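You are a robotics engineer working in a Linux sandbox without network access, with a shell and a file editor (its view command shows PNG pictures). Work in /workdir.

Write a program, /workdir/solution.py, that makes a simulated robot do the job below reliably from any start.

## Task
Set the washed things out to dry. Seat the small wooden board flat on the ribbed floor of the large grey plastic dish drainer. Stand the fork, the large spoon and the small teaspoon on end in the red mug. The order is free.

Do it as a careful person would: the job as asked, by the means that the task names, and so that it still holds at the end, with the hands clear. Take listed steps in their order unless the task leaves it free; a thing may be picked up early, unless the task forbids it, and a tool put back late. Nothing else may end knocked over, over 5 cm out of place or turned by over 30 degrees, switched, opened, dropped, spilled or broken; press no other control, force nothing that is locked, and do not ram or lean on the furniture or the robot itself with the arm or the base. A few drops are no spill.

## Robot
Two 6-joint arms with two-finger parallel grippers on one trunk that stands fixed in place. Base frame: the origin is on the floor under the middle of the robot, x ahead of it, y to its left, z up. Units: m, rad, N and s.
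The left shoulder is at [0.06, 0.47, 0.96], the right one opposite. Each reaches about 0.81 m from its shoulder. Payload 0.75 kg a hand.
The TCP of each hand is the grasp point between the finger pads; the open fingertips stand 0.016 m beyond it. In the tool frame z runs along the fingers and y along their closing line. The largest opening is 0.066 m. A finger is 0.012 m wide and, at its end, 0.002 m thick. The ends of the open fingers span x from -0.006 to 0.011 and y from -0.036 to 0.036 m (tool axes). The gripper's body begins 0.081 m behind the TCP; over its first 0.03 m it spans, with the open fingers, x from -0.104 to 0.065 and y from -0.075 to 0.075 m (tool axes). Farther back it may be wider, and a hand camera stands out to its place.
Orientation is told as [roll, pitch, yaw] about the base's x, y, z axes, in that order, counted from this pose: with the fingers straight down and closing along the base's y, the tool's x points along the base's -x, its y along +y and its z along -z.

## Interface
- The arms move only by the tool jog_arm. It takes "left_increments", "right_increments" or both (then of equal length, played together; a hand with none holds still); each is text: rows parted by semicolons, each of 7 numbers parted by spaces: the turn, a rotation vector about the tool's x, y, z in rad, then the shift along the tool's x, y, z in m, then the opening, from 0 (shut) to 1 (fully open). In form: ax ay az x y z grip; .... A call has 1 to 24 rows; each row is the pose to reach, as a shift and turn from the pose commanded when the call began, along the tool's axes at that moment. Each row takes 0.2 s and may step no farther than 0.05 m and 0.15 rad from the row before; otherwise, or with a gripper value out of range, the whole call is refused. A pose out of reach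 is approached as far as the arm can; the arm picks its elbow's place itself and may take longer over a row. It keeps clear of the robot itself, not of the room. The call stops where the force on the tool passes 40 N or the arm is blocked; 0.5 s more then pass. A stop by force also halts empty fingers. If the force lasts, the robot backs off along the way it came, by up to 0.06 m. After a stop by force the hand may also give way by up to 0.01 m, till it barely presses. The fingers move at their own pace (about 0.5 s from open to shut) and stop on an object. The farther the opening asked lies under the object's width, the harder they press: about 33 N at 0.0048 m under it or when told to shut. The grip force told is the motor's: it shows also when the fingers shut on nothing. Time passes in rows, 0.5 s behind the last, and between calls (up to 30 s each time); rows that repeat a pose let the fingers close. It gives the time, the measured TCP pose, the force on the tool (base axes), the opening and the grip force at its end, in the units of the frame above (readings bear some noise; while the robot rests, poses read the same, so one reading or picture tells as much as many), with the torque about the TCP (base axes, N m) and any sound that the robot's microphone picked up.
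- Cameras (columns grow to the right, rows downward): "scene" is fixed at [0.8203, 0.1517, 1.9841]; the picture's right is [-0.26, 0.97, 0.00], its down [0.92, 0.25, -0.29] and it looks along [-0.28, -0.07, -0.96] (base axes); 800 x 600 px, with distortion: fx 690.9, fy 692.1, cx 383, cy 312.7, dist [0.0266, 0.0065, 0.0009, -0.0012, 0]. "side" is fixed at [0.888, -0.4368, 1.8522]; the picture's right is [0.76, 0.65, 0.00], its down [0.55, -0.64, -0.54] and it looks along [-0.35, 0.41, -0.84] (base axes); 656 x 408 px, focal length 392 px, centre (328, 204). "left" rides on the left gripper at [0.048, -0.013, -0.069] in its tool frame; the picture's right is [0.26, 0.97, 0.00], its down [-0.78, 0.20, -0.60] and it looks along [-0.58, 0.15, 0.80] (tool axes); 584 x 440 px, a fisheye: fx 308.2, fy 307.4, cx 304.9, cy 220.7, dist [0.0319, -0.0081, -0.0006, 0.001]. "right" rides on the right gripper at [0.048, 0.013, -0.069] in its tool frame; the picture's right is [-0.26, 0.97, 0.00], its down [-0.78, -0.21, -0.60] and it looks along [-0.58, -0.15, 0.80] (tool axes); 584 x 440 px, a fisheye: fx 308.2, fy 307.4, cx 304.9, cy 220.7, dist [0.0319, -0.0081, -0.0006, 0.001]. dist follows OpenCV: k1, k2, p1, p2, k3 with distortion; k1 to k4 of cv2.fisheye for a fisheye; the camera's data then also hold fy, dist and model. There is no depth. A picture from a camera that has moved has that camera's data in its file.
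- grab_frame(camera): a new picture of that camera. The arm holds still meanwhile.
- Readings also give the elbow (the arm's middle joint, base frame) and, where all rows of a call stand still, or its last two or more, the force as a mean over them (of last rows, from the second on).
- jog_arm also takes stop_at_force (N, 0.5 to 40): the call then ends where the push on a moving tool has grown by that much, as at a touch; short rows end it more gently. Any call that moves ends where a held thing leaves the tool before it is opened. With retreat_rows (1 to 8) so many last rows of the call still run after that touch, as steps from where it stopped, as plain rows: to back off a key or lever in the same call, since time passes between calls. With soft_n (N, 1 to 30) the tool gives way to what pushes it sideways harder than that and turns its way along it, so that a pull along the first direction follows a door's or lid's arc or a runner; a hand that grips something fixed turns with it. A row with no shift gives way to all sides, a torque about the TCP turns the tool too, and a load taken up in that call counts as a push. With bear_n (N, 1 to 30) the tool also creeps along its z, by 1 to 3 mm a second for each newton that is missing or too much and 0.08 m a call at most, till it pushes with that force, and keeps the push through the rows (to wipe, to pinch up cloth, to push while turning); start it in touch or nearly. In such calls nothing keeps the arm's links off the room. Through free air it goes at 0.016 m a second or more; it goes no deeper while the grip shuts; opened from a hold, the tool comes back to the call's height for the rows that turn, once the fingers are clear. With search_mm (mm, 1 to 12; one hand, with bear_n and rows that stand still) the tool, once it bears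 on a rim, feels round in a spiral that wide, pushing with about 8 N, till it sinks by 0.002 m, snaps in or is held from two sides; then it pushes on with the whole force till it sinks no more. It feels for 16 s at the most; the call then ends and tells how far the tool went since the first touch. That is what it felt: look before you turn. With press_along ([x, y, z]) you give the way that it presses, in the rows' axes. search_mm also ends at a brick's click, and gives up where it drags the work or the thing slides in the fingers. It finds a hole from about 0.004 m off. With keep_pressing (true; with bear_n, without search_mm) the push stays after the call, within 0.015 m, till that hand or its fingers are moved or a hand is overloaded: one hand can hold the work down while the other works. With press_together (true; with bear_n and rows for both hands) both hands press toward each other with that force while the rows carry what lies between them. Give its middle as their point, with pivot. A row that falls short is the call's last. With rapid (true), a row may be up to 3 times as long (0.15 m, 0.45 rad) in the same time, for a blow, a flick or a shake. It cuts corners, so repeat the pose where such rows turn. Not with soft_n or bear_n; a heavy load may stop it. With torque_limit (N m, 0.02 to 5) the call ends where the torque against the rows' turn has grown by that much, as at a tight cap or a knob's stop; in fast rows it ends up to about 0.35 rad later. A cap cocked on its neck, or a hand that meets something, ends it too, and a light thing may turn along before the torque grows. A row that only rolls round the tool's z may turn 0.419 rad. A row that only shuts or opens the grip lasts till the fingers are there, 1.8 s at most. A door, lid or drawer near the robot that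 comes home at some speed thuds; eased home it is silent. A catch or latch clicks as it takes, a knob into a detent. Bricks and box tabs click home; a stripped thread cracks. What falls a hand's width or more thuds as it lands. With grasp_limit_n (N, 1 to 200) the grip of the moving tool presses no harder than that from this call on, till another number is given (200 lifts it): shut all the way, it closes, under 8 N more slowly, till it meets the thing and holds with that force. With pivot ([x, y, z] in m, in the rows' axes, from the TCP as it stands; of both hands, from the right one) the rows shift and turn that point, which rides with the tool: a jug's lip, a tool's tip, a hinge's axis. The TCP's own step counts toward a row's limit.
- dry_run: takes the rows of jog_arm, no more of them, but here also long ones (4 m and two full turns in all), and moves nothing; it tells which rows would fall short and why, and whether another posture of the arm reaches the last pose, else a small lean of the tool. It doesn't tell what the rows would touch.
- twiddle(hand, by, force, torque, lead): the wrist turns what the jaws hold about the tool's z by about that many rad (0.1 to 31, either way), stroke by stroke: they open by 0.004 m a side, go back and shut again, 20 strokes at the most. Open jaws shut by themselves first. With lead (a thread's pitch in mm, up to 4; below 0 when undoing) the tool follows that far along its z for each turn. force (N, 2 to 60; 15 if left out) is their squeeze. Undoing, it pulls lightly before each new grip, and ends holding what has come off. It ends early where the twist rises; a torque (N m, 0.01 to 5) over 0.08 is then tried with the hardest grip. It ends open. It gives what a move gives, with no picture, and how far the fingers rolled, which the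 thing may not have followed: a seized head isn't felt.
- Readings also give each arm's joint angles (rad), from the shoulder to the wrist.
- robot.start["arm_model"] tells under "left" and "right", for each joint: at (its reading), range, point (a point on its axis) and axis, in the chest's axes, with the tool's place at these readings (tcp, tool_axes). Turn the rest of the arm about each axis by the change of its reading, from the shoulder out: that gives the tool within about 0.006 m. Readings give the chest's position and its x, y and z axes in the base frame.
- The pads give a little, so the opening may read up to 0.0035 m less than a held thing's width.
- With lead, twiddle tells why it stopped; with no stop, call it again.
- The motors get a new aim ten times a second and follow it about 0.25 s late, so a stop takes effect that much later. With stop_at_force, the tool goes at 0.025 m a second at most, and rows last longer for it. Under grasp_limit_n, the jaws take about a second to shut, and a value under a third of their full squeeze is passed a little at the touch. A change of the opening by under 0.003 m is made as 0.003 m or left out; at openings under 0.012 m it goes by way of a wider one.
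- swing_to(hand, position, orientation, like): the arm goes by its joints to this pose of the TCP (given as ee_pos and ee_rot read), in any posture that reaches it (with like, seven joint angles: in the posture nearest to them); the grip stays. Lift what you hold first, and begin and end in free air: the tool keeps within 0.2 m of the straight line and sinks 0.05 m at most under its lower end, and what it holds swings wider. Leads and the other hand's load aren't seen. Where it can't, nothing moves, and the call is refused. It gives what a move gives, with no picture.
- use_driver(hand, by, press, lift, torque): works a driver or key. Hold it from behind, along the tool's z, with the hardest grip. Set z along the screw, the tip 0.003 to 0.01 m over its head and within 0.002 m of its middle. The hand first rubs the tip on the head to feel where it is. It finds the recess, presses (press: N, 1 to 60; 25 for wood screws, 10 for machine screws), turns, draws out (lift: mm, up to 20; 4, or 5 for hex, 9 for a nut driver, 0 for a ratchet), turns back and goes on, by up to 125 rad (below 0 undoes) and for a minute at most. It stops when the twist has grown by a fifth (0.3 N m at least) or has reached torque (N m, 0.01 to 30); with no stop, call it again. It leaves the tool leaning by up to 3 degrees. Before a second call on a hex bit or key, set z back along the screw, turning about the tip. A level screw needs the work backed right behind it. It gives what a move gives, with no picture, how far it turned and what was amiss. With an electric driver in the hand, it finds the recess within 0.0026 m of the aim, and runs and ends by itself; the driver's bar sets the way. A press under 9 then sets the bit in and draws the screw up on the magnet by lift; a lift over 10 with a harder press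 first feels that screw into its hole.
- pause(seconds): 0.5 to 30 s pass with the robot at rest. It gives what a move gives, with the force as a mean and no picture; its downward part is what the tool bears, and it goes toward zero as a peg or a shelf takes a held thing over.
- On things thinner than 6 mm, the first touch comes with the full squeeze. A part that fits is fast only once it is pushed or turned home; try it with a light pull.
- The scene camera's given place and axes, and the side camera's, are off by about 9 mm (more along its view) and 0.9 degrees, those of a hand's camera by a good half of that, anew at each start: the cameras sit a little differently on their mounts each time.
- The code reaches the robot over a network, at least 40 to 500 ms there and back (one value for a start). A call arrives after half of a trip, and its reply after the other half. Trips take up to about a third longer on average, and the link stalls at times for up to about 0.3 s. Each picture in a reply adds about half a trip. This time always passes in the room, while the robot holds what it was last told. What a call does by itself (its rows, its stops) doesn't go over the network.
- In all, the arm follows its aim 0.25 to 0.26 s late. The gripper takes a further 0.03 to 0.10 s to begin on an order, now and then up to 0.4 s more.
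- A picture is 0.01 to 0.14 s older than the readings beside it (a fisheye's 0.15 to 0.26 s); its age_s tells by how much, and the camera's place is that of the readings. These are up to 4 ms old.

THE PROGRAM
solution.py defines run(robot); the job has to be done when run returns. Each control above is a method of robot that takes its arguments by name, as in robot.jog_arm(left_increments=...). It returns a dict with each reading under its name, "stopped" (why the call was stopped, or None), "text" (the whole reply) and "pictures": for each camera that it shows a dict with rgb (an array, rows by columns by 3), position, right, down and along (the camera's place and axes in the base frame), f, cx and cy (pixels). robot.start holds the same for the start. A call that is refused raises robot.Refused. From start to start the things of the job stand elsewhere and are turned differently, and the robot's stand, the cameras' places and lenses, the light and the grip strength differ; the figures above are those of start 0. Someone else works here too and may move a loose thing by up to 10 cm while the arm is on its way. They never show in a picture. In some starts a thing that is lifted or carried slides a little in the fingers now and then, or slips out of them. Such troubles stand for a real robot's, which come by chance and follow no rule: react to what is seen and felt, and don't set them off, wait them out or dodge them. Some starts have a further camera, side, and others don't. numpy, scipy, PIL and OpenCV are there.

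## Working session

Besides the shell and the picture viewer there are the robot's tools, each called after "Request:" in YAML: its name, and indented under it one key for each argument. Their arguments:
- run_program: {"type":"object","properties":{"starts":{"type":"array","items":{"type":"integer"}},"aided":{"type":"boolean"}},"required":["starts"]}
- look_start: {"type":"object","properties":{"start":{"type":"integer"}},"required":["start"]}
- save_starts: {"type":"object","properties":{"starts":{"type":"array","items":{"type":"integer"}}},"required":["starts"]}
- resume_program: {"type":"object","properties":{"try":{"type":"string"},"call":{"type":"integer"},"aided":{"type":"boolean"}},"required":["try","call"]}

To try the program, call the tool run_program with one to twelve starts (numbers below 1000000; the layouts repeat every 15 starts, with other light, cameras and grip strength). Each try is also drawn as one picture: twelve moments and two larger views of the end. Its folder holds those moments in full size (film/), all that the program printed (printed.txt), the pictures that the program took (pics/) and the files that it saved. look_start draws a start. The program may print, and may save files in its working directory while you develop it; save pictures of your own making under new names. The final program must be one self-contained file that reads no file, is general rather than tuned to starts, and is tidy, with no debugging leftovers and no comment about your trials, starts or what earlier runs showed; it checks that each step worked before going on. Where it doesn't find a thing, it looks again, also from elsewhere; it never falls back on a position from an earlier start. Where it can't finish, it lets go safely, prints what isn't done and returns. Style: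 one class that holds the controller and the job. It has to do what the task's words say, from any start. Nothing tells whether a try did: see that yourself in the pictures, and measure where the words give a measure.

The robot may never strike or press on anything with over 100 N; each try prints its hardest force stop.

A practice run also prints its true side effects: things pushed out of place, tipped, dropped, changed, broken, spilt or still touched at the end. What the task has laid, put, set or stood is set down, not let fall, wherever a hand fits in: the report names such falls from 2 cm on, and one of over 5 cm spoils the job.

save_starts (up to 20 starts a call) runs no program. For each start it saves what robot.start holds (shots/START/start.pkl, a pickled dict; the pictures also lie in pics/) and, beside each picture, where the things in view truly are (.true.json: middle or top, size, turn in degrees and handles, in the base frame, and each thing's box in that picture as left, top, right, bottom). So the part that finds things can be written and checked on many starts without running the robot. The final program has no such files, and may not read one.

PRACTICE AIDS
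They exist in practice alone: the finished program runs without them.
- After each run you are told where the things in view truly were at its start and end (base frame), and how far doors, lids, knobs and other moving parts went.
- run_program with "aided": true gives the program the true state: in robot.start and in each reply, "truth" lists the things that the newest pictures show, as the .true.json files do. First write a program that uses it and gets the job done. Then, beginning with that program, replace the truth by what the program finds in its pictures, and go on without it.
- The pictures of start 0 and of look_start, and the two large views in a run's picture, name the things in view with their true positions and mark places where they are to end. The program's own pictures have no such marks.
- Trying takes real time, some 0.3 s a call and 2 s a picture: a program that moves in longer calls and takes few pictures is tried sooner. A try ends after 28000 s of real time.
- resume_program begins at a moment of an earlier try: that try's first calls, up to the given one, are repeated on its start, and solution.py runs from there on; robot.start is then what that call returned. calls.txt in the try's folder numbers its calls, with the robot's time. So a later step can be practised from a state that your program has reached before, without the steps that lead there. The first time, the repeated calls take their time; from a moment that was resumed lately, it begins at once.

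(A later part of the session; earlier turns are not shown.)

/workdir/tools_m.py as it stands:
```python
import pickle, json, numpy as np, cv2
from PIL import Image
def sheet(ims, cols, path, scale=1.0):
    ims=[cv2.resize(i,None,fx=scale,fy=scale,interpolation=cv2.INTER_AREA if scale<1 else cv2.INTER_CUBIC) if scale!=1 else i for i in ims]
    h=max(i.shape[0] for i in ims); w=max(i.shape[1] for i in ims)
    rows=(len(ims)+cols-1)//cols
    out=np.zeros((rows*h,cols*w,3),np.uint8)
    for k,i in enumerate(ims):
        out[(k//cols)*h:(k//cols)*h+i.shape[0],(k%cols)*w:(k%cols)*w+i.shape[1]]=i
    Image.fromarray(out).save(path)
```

View /tmp/a.png

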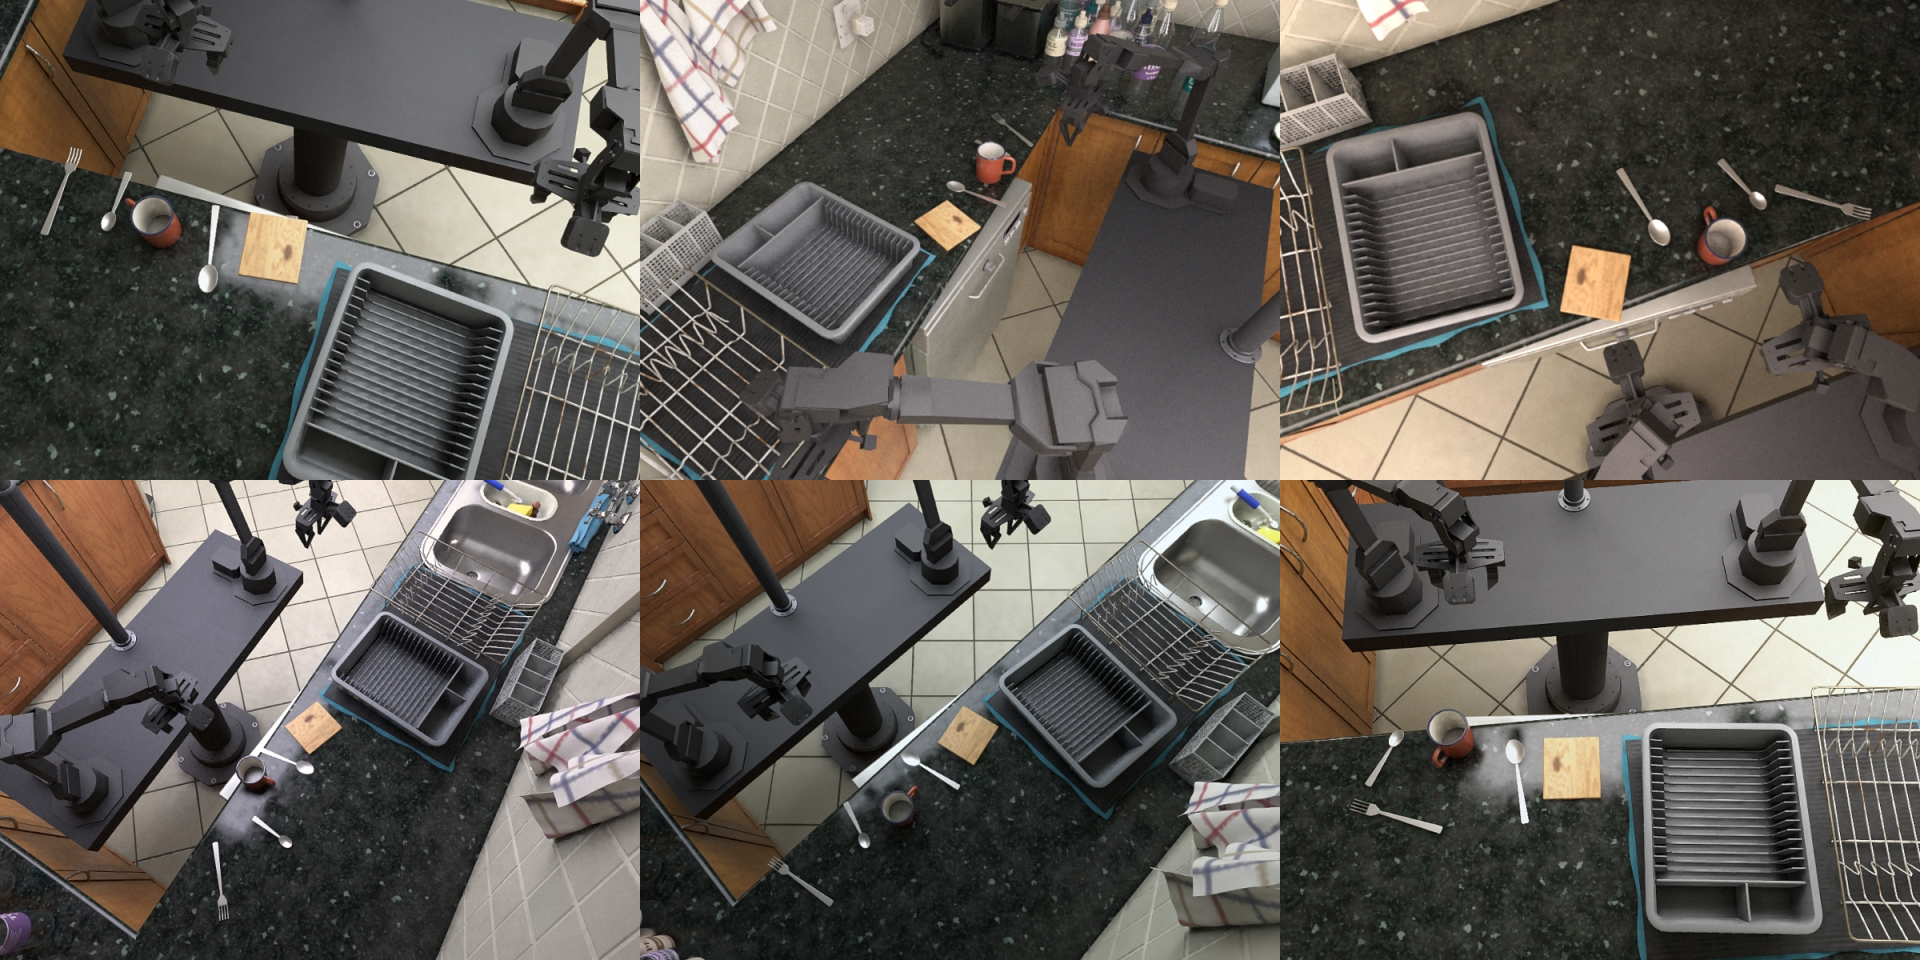

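View /tmp/b.png

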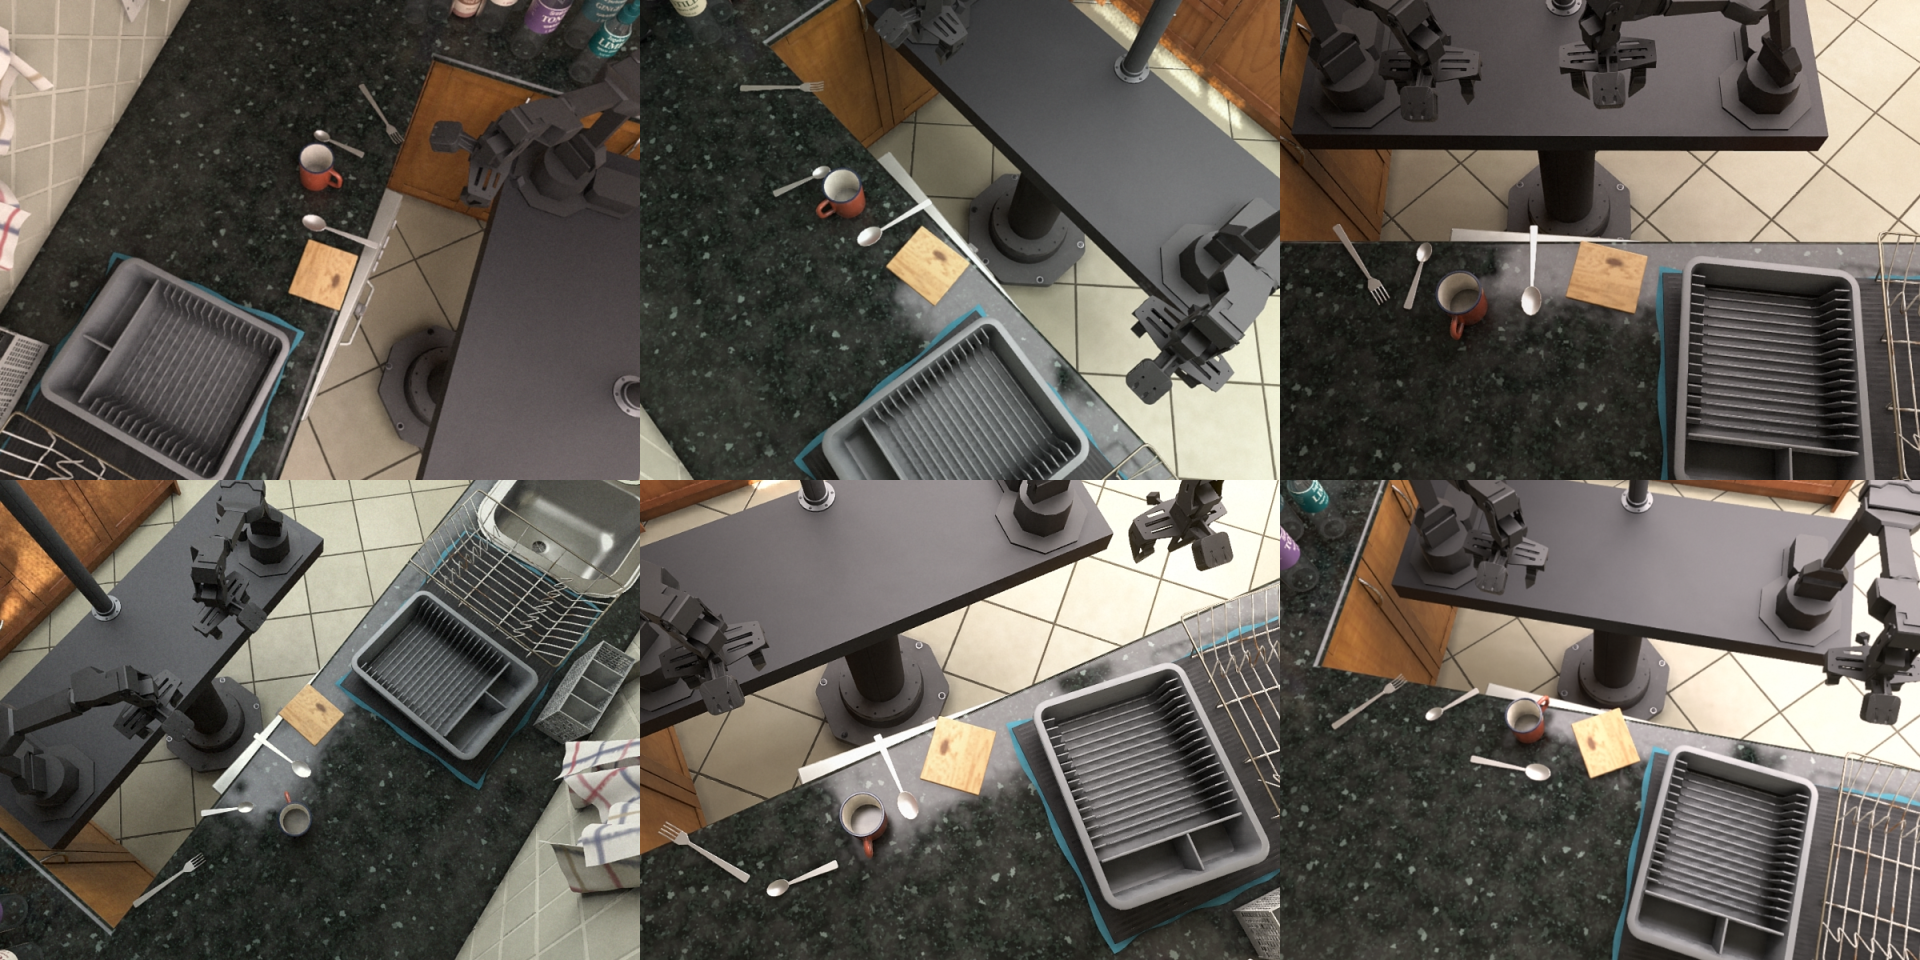

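```bash
cd /workdir; python3 - <<'E'
import json
for t in json.load(open('shots/2/pics/000_scene.true.json'))['things']+json.load(open('shots/2/pics/000_right.true.json'))['things']:
    if 'mug' in t['name']: print(t)
E
mkdir -p dev; cat > dev/base.py <<'E'
import numpy as np, pickle, time, cv2
from scipy.spatial.transform import Rotation as Rot
R0=np.diag([-1.,1.,-1.])
def rot_of(rpy): return Rot.from_euler('xyz',rpy).as_matrix()@R0
def rpy_of(R): return Rot.from_matrix(R@R0.T).as_euler('xyz')
def rv(v): return Rot.from_rotvec(v).as_matrix()
def tool(yaw,pitch=0,roll=0):
    # pitch>0: fingers point forward (along heading yaw)
    return rv([0,0,yaw])@rv([0,-pitch,0])@R0@rv([0,0,roll])
class Dev:
    def __init__(s,robot):
        s.r=robot; s.last=robot.start; s.log=[('start',{},robot.start)]
        s.cmd={h:s.pose(h) for h in ('left','right')}
        s.grip={h:1.0 for h in ('left','right')}
    def call(s,name,**k):
        t=time.time()
        o=getattr(s.r,name)(**k)
        s.log.append((name,k,o))
        if 'left_ee_pos' in o: s.last=o
        return o
    def pose(s,h): return np.array(s.last[h+'_ee_pos']),rot_of(s.last[h+'_ee_rot'])
    def move(s,h,p,R,grip=None,step=0.03,hold=0,**k):
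        p0,Ra=s.cmd[h]; p=np.array(p,float)
        g=s.grip[h] if grip is None else grip
        d=Ra.T@(p-p0); w=Rot.from_matrix(Ra.T@R).as_rotvec()
        n=max(1,int(np.ceil(max(np.linalg.norm(d)/step,np.linalg.norm(w)/0.13))))
        if n+hold>24:
            s.move(h,(p+p0)/2,Ra@rv(w/2),grip,step); return s.move(h,p,R,grip,step,hold,**k)
        rows=';'.join(' '.join('%.5f'%x for x in [*(w*f),*(d*f),g]) for f in [(i+1)/n for i in range(n)]+[1]*hold)
        o=s.call('jog_arm',**{h+'_increments':rows},**k)
        s.cmd[h]=(p,R); s.grip[h]=g
        pm,Rm=s.pose(h)
        print(len(s.log)-1,'move',h,'t',o['t'],'err',np.round((pm-p)*1000,1),np.round(np.degrees(Rot.from_matrix(Rm@R.T).as_rotvec()),1),'F',o[h+'_contact_force'],'w',o[h+'_width'],o['stopped'],list(o['pictures']))
        return o
    def save(s):
        pickle.dump(s.log,open('log.pkl','wb'))
E
cat dev/base.py > solution.py; cat >> solution.py <<'E'
def run(robot):
    d=Dev(robot)
    print([a for a in dir(robot) if not a.startswith('_')])
    o=d.move('right',[0.45,-0.32,1.05],tool(0.0))
    print(o['text']); print(o.keys())
    o=d.call('grab_frame',camera='right'); print(o['text']); print(o.keys())
    for p in ([0.48,-0.32,0.98],[0.48,-0.438,0.98],[0.48,-0.438,0.94],[0.48,-0.32,1.05],[0.45,-0.2,1.05],[0.48,-0.10,1.05],[0.48,-0.10,0.97]):
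        d.move('right',p,tool(0.0))
        d.call('grab_frame',camera='right')
    o=d.call('dry_run',right_increments='0 0 0 -0.3 0 0 1'); print(o['text'])
    d.move('right',[0.48,-0.10,1.1],tool(0.0))
    o=d.call('swing_to',hand='right',position=[0.5,-0.47,1.1],orientation=list(rpy_of(tool(0,np.pi/2)))); print(o['text'])
    d.call('grab_frame',camera='scene')
    d.call('grab_frame',camera='side')
    o=d.call('pause',seconds=1); print(o['text'])
    d.save()
E
```

```text
{'name': 'mug', 'top': [0.51, -0.21, 0.905], 'size': [0.05, 0.05], 'yaw': 0.0}
{'name': 'mug', 'centre': [0.527, -0.21, 0.946], 'size': [0.115, 0.08, 0.092], 'yaw': 0.0, 'tilt': 0, 'foot_top_z': [0.9, 0.992], 'box': [521, 258, 585, 331]}
{'name': 'mug', 'top': [0.51, -0.21, 0.905], 'size': [0.05, 0.05], 'yaw': 0.0}
{'name': 'mug', 'centre': [0.527, -0.21, 0.946], 'size': [0.115, 0.08, 0.092], 'yaw': 0.0, 'tilt': 0, 'foot_top_z': [0.9, 0.992], 'box': [324, 206, 397, 304]}
```

Request:
run_program:
  starts: [0]
  aided: true

```text
start 0: the program ran to its end; ended at 27 s after 22 calls; force stops 0; side effects: none; picture: runs/002_start0/film.png
truly, at the start (base frame, m): small board middle [0.521, 0.016, 0.904], turned 6.0 degrees; plastic dish drainer top [0.702, 0.315, 0.92], turned -96.0 degrees; teaspoon middle [0.51, -0.32, 0.904], turned -90.0 degrees; fork middle [0.519, -0.438, 0.904], turned 92.0 degrees; dessert spoon middle [0.555, -0.104, 0.904], turned -78.0 degrees; mug middle [0.539, -0.226, 0.946], turned -109.0 degrees; dishwasher power button middle [0.404, -0.225, 0.776], slid to -0.0 (shut 0.0, open 0.003); dishwasher start button middle [0.407, -0.18, 0.753], slid to -0.0 (shut 0.0, open 0.003); dishwasher half load button middle [0.409, -0.142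, 0.753], slid to -0.0 (shut 0.0, open 0.003); dishwasher cancel button middle [0.412, -0.105, 0.753], slid to -0.0 (shut 0.0, open 0.003); plastic dish drainer middle [0.732, 0.312, 0.949], turned -96.0 degrees; draining mat middle [0.755, 0.46, 0.906], turned -92.0 degrees; drip towel middle [0.755, 0.46, 0.902], turned -92.0 degrees; wire dish rack middle [0.732, 0.668, 0.948], turned -96.0 degrees; dishwasher programme dial middle [0.414, 0.02, 0.772], turned to -0.0 degrees (shut 0.0, open 120.0)
truly, at the end (base frame, m): small board middle [0.521, 0.016, 0.904], turned 6.0 degrees; plastic dish drainer top [0.702, 0.315, 0.92], turned -96.0 degrees; teaspoon middle [0.51, -0.32, 0.904], turned -90.0 degrees; fork middle [0.519, -0.438, 0.904], turned 92.0 degrees; dessert spoon middle [0.555, -0.104, 0.904], turned -78.0 degrees; mug middle [0.539, -0.226, 0.946], turned -109.0 degrees; sports bottle cap middle [0.546, -0.785, 1.106], turned 150.0 degrees; sports bottle middle [0.546, -0.785, 1.001], turned 150.0 degrees; sports bottle cap middle [0.487, -0.821, 1.106], turned -145.0 degrees; sports bottle middle [0.487, -0.821, 1.001], turned -145.0 degrees; mixer bottle middle [0.347, -0.838, 1.056], turned -152.0 degrees; dishwasher power button middle [0.404, -0.225, 0.776], slid to -0.0 (shut 0.0, open 0.003); plastic dish drainer middle [0.732, 0.312, 0.949], turned -96.0 degrees; mixer bottle middle [0.237, -0.786, 1.056], turned -140.0 degrees; draining mat middle [0.755, 0.46, 0.906], turned -92.0 degrees; drip towel middle [0.755, 0.46, 0.902], turned -92.0 degrees
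truly, parts that move: dishwasher power button slides from 0 (shut) to 3 (open) mm: -0 at the start, -0 to -0 on the way, -0 at the end; dishwasher start button slides from 0 (shut) to 3 (open) mm: -0 at the start, -0 to -0 on the way, -0 at the end; dishwasher half load button slides from 0 (shut) to 3 (open) mm: -0 at the start, -0 to -0 on the way, -0 at the end; dishwasher cancel button slides from 0 (shut) to 3 (open) mm: -0 at the start, -0 to -0 on the way, -0 at the end; dishwasher programme dial turns from 0 (shut) to 120 (open) degrees: -0 at the start, -0 to -0 on the way, -0 at the end
7  1.5 -0. ] F [18.6, 0.9, 3.1] w 0.0659 None []
7 move right t 8.3 err [3.3 1.8 4.8] [ 0.8 -0.5 -0.1] F [2.2, 0.3, 6.4] w 0.0659 None []
9 move right t 10.9 err [-0.1 -2.2 -1.8] [ 0.9 -0.1  0. ] F [-17.5, -5.9, -8.5] w 0.0659 None []
11 move right t 13.2 err [ 1.4 -4.4  1.9] [ 0.7 -0.1  0. ] F [-18.0, -12.1, -10.3] w 0.0659 None []
13 move right t 15.3 err [ -8.8 -34.6   3.1] [ 0.5 -0.1  0. ] F [-12.3, -11.0, -6.5] w 0.0659 None []
15 move right t 17.4 err [ -8.4 -31.7 -13.8] [-0.7  1.4 -0.1] F [22.6, 17.9, 5.8] w 0.0659 None []
right hand would fall short: row 1 (row 1: the arm is stretched; short by 0.254 m and 0.0 rad; no clear posture reaches the last pose from here)
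18 move right t 19.9 err [-11.9 -34.  -42.1] [ 0.5 -0.1  0.1] F [-11.1, -8.8, -4.5] w 0.0659 None []
t: 24.0
left_ee_pos: [0.3972, 0.4707, 1.136]
left_ee_rot: [-0.002, 0.009, -0.002]
left_contact_force: [-0.1, -0.1, 0.0]
left_ft_torque: [0.08, 0.01, 0.03]
left_width: 0.0659
left_gripper_force: 0.2
left_joint angles: [-0.003, -0.037, 0.0, 1.36, 0.002, 1.829, -0.005]
left_elbow: [0.108, 0.4699, 1.2619]
right_ee_pos: [0.5037, -0.4688, 1.0871]
right_ee_rot: [0.058, -1.536, -0.056]
right_contact_force: [13.0, 0.4, -0.3]
right_ft_torque: [0.06, 0.46, -0.02]
right_width: 0.0659
right_gripper_force: 0.0
right_joint angles: [0.003, -0.202, 0.0, 2.382, 0.005, -0.572, -0.002]
right_elbow: [0.0581, -0.4701, 1.266]
chest position: [-0.0001, 0.0001, 0.9599]
chest axes: [[1.0, 0.0, 0.0], [0.0, 1.0, 0.0], [0.0, 0.0, 1.0]]
t: 26.9
left_ee_pos: [0.3972, 0.4707, 1.1361]
left_ee_rot: [-0.002, 0.009, -0.002]
left_contact_force: [-0.6, 0.1, -1.4]
left_mean force: [-0.05, -0.23, -0.09]
left_ft_torque: [0.04, -0.01, 0.02]
left_width: 0.0659
left_gripper_force: 0.1
left_joint angles: [-0.003, -0.037, 0.0, 1.36, 0.002, 1.829, -0.005]
left_elbow: [0.108, 0.4699, 1.2619]
right_ee_pos: [0.5031, -0.4694, 1.0875]
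right_ee_rot: [0.044, -1.538, -0.043]
right_contact_force: [11.8, 1.2, -0.8]
right_mean force: [11.72, 1.17, -0.43]
right_ft_torque: [0.1, 0.45, -0.01]
right_width: 0.0659
right_gripper_force: 0.0
right_joint angles: [0.003, -0.204, 0.0, 2.384, 0.005, -0.578, -0.003]
right_elbow: [0.0581, -0.4701, 1.266]
chest position: [-0.0001, 0.0001, 0.9599]
chest axes: [[1.0, 0.0, 0.0], [0.0, 1.0, 0.0], [0.0, 0.0, 1.0]]
```

```bash
cd /workdir; ls runs/002_start0 runs/002_start0/pics; head -c 2500 runs/002_start0/printed.txt; head -5 runs/002_start0/calls.txt | cut -c1-300
```

```text
runs/002_start0:
calls.txt
film
film.png
log.pkl
pics
printed.txt
solution.py

runs/002_start0/pics:
000_left.json
000_left.png
000_right.json
000_right.png
000_scene.json
000_scene.png
000_side.json
000_side.png
002_right.json
002_right.png
004_right.json
004_right.png
007_right.json
007_right.png
009_right.json
009_right.png
011_right.json
011_right.png
014_right.json
014_right.png
016_right.json
016_right.png
018_right.json
018_right.png
024_scene.json
024_scene.png
025_side.json
025_side.png
['Refused', 'start']
1 move right t 2.3 err [-4.   2.   7.6] [0.4 0.1 0.1] F [-3.2, -0.7, 1.5] w 0.0659 None []
t: 2.3
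left_ee_pos: [0.397, 0.4706, 1.1359]
left_ee_rot: [0.0, 0.011, -0.002]
left_contact_force: [2.7, -0.5, 4.3]
left_ft_torque: [0.15, 0.33, 0.01]
left_width: 0.0659
left_gripper_force: 0.0
left_joint angles: [-0.002, -0.037, 0.0, 1.36, 0.0, 1.831, -0.005]
left_elbow: [0.108, 0.4699, 1.2619]
right_ee_pos: [0.446, -0.318, 1.0576]
right_ee_rot: [0.007, 0.002, 0.002]
right_contact_force: [-3.2, -0.7, 1.5]
right_ft_torque: [-0.24, 0.38, -0.03]
right_width: 0.0659
right_gripper_force: 0.2
right_joint angles: [0.372, 0.19, 0.0, 1.335, 0.007, 1.616, 0.37]
right_elbow: [0.1671, -0.4279, 1.2433]
right joints allow a turn about the tool's z of: [2.618, -3.316]
chest position: [-0.0001, 0.0001, 0.9599]
chest axes: [[1.0, 0.0, 0.0], [0.0, 1.0, 0.0], [0.0, 0.0, 1.0]]
dict_keys(['stopped', 'text', 't', 'left_ee_pos', 'left_ee_rot', 'left_contact_force', 'left_ft_torque', 'left_width', 'left_gripper_force', 'left_joint angles', 'left_elbow', 'right_ee_pos', 'right_ee_rot', 'right_contact_force', 'right_ft_torque', 'right_width', 'right_gripper_force', 'right_joint angles', 'right_elbow', "right joints allow a turn about the tool's z of", 'chest position', 'chest axes', 'truth', 'pictures'])
taken
dict_keys(['stopped', 'text', 'taken', 'truth', 'pictures'])
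3 move right t 4.3 err [-1.   2.6  7.3] [ 0.7 -0.5  0. ] F [2.5, 1.4, 7.2] w 0.0659 None []
5 move right t 6.5 err [ 2.   2.5 -9.6] [ 0.7  1.5 -0. ] F [18.6, 0.9, 3.1] w 0.0659 None []
7 move right t 8.3 err [3.3 1.8 4.8] [ 0.8 -0.5 -0.1] F [2.2, 0.3, 6.4] w 0.0659 None []
9 move right t 10.9 err [-0.1 -2.2 -1.8] [ 0.9 -0.1  0. ] F [-17.5, -5.9, -8.5] w 0.0659 None []
11 move right t 13.2 err [ 1.4 -4.4  1.9] [ 0.7 -0.1  0. ] F [-18.0, -12.1, -10.3] w 0.0659 None []
13 move right t 15.3 err [ -8.8 -34.6   3.1] [ 0.5 -0.1  0. ] F [-12.3, -11.0, -6.5] w 0.0659 None []
15 move right t 17.4 err [ -8.4 -31.7 -13.8] [-0.7  1.4 -0.1] F [22.6, 17.9, 5.8] w 0.0659 None []
right hand would fall short: row 1 (row 1: the arm is stretched; short by 0.254 m and 0.0 rad; no clear posture reaches the last pose from here)
18 move right t 19.9 err [-11.9 -34.  -42.1] [ 0.5 -0.1  0.1] F [-11.1, -8.8, -4.5] w 0.0659 None []
1 2.3 s jog_arm
2 2.7 s grab_frame
3 4.3 s jog_arm
4 4.7 s grab_frame
5 6.5 s jog_arm
```

```bash
cd /workdir; python3 -c "
from tools_m import *
L=pickle.load(open('runs/002_start0/log.pkl','rb'))
ims=[list(o['pictures'].values())[0]['rgb'] for n,k,o in L if n=='grab_frame']
sheet([ims[i] for i in (0,1,2,3,5,7)],3,'/tmp/a.png',1.0)
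sheet([ims[i] for i in (8,9)],2,'/tmp/b.png',1.0)
print([ (o['taken'],o['truth'][0]) for n,k,o in L if n=='grab_frame'][0])
"
```

```text
('', {'name': 'small board', 'centre': [0.521, 0.016, 0.904], 'size': [0.135, 0.12, 0.008], 'yaw': 6.0, 'tilt': 0, 'foot_top_z': [0.9, 0.908]})
```

View /tmp/a.png

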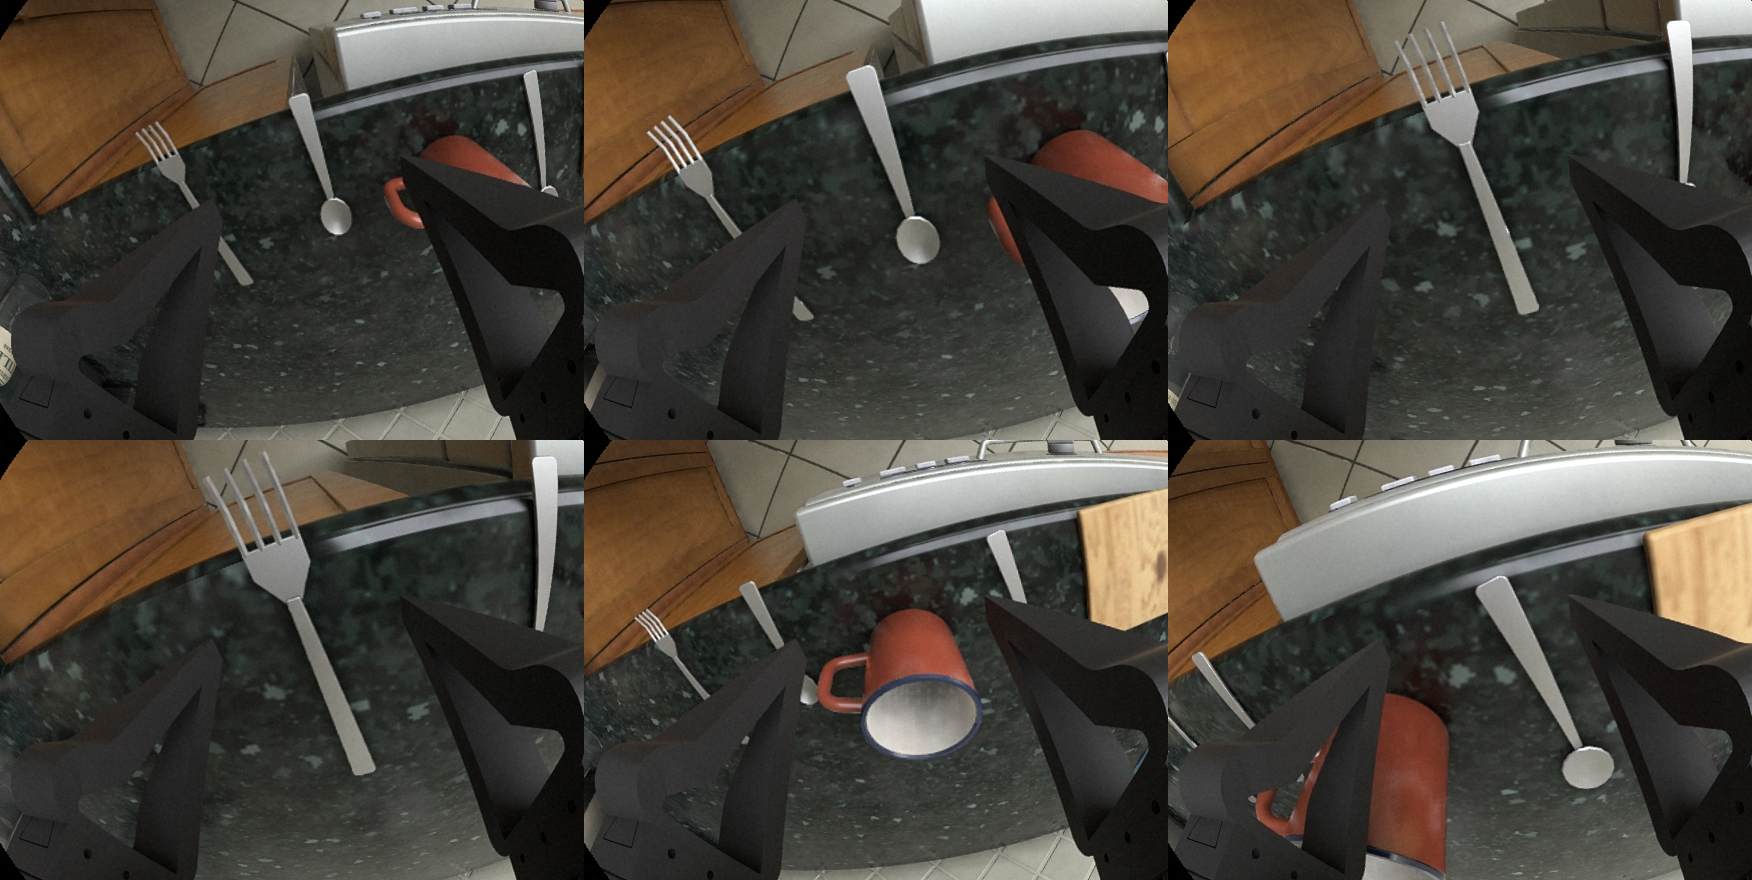

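View /tmp/b.png

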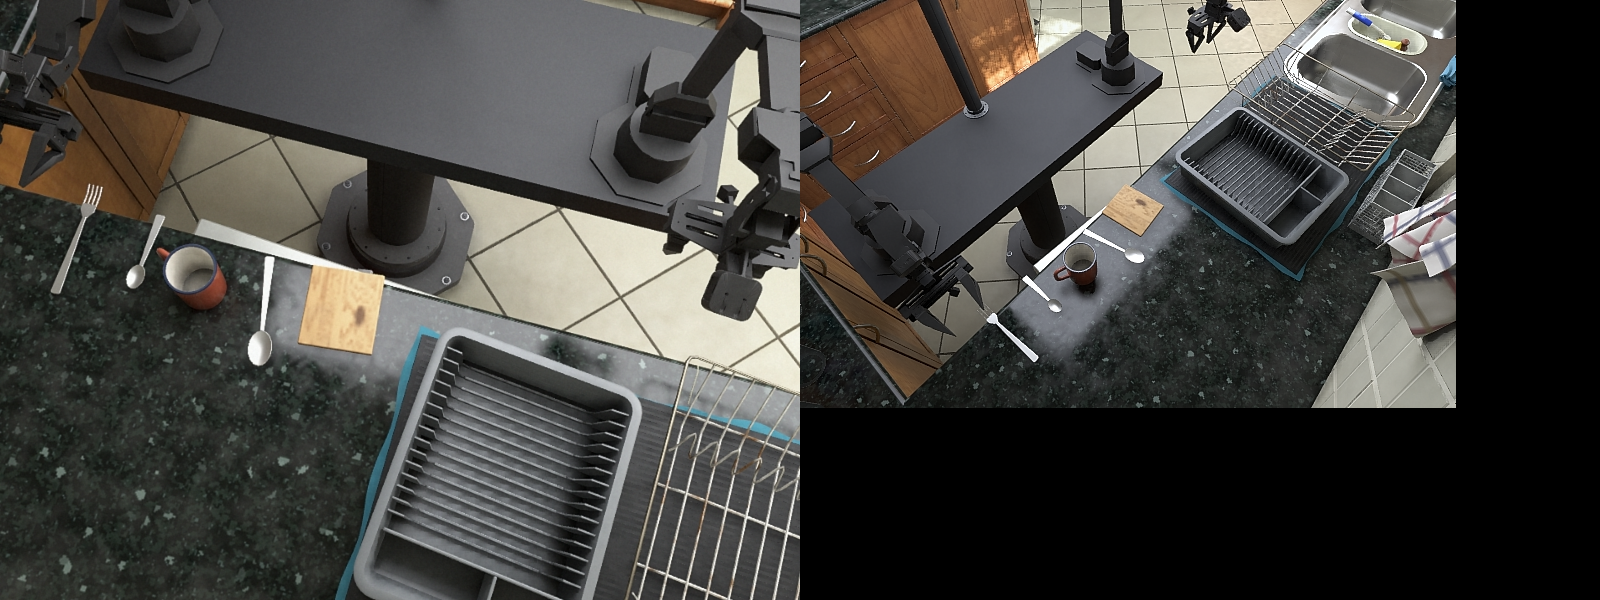

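```bash
cd /workdir; cat > dev/cam.py <<'E'
import numpy as np, cv2
from scipy.spatial.transform import Rotation as Rot
class Cam:
    def __init__(s,pic):
        s.rgb=pic['rgb']; s.p=np.array(pic['position'],float)
        M=np.array([pic['right'],pic['down'],pic['along']],float).T
        u,_,vt=np.linalg.svd(M); s.R=u@vt
        s.fx=pic['f']; s.fy=pic.get('fy',pic['f']); s.cx=pic['cx']; s.cy=pic['cy']
        s.dist=np.array(pic.get('dist',[0]*5),float); s.fish=pic.get('model')=='fisheye'
    def proj(s,P):
        Q=(np.asarray(P,float)-s.p)@s.R
        X,Y,Z=Q[...,0],Q[...,1],Q[...,2]
        k=s.dist
        if s.fish:
            r=np.hypot(X,Y)+1e-12; t=np.arctan2(r,Z); t2=t*t
            m=t*(1+t2*(k[0]+t2*(k[1]+t2*(k[2]+t2*k[3]))))/r
            x,y=X*m,Y*m
        else:
            Z=np.maximum(Z,1e-3); a,b=X/Z,Y/Z; r2=a*a+b*b
            m=1+r2*(k[0]+r2*(k[1]+r2*k[4]))
            x=a*m+2*k[2]*a*b+k[3]*(r2+2*a*a); y=b*m+k[2]*(r2+2*b*b)+2*k[3]*a*b
        return np.stack([x*s.fx+s.cx,y*s.fy+s.cy],-1)
    def ray(s,uv):
        uv=np.asarray(uv,float); x=(uv[...,0]-s.cx)/s.fx; y=(uv[...,1]-s.cy)/s.fy; k=s.dist
        if s.fish:
            d=np.hypot(x,y)+1e-12; t=d.copy()
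            for _ in range(8):
                t2=t*t; t=d/(1+t2*(k[0]+t2*(k[1]+t2*(k[2]+t2*k[3]))))
            v=np.stack([x/d*np.sin(t),y/d*np.sin(t),np.cos(t)],-1)
        else:
            a,b=x.copy(),y.copy()
            for _ in range(8):
                r2=a*a+b*b; m=1+r2*(k[0]+r2*(k[1]+r2*k[4]))
                a,b=(x-2*k[2]*a*b-k[3]*(r2+2*a*a))/m,(y-k[2]*(r2+2*b*b)-2*k[3]*a*b)/m
            v=np.stack([a,b,np.ones_like(a)],-1); v/=np.linalg.norm(v,axis=-1,keepdims=True)
        return v@s.R.T
    def hit(s,uv,z):
        v=s.ray(uv); return s.p+v*((z-s.p[2])/v[...,2])[...,None]
    def ortho(s,x0,x1,y0,y1,z,res,img=None):
        X,Y=np.meshgrid(np.arange(x0,x1,res),np.arange(y0,y1,res),indexing='ij')
        uv=s.proj(np.stack([X,Y,np.full_like(X,z)],-1)).astype(np.float32)
        return cv2.remap(s.rgb if img is None else img,uv[...,0],uv[...,1],cv2.INTER_LINEAR)
E
cat >> tools_m.py <<'E'
import sys; sys.path.insert(0,'/workdir/dev')
def load_start(s):
    st=pickle.load(open(f'/workdir/shots/{s}/start.pkl','rb'))
    T={}
    for c in st['pictures']:
        for t in json.load(open(f'/workdir/shots/{s}/pics/000_{c}.true.json'))['things']:
            T[t['name']+('_top' if 'top' in t else '')]=t
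    return st,T
E
python3 - <<'E'
from tools_m import *
from cam import *
ims=[]
for s in (1,3,5,9,12,13):
    st,T=load_start(s)
    c=Cam(st['pictures']['scene'])
    x0,y0,res=0.3,-0.65,0.00125
    o=c.ortho(x0,0.95,y0,0.55,0.904,res).copy()
    for n in ['small board','fork','teaspoon','dessert spoon','mug']:
        t=T[n]; a=np.radians(t['yaw']); R=np.array([[np.cos(a),-np.sin(a)],[np.sin(a),np.cos(a)]])
        P=np.array([[-1,-1],[1,-1],[1,1],[-1,1]])*np.array(t['size'][:2])/2@R.T+t['centre'][:2]
        cv2.polylines(o,[np.round((P-[x0,y0])/res)[:,::-1].astype(np.int32)],True,(255,0,255),1)
    ims.append(o)
sheet(ims,2,'/tmp/a.png')
E
```

```text
(no output)
```

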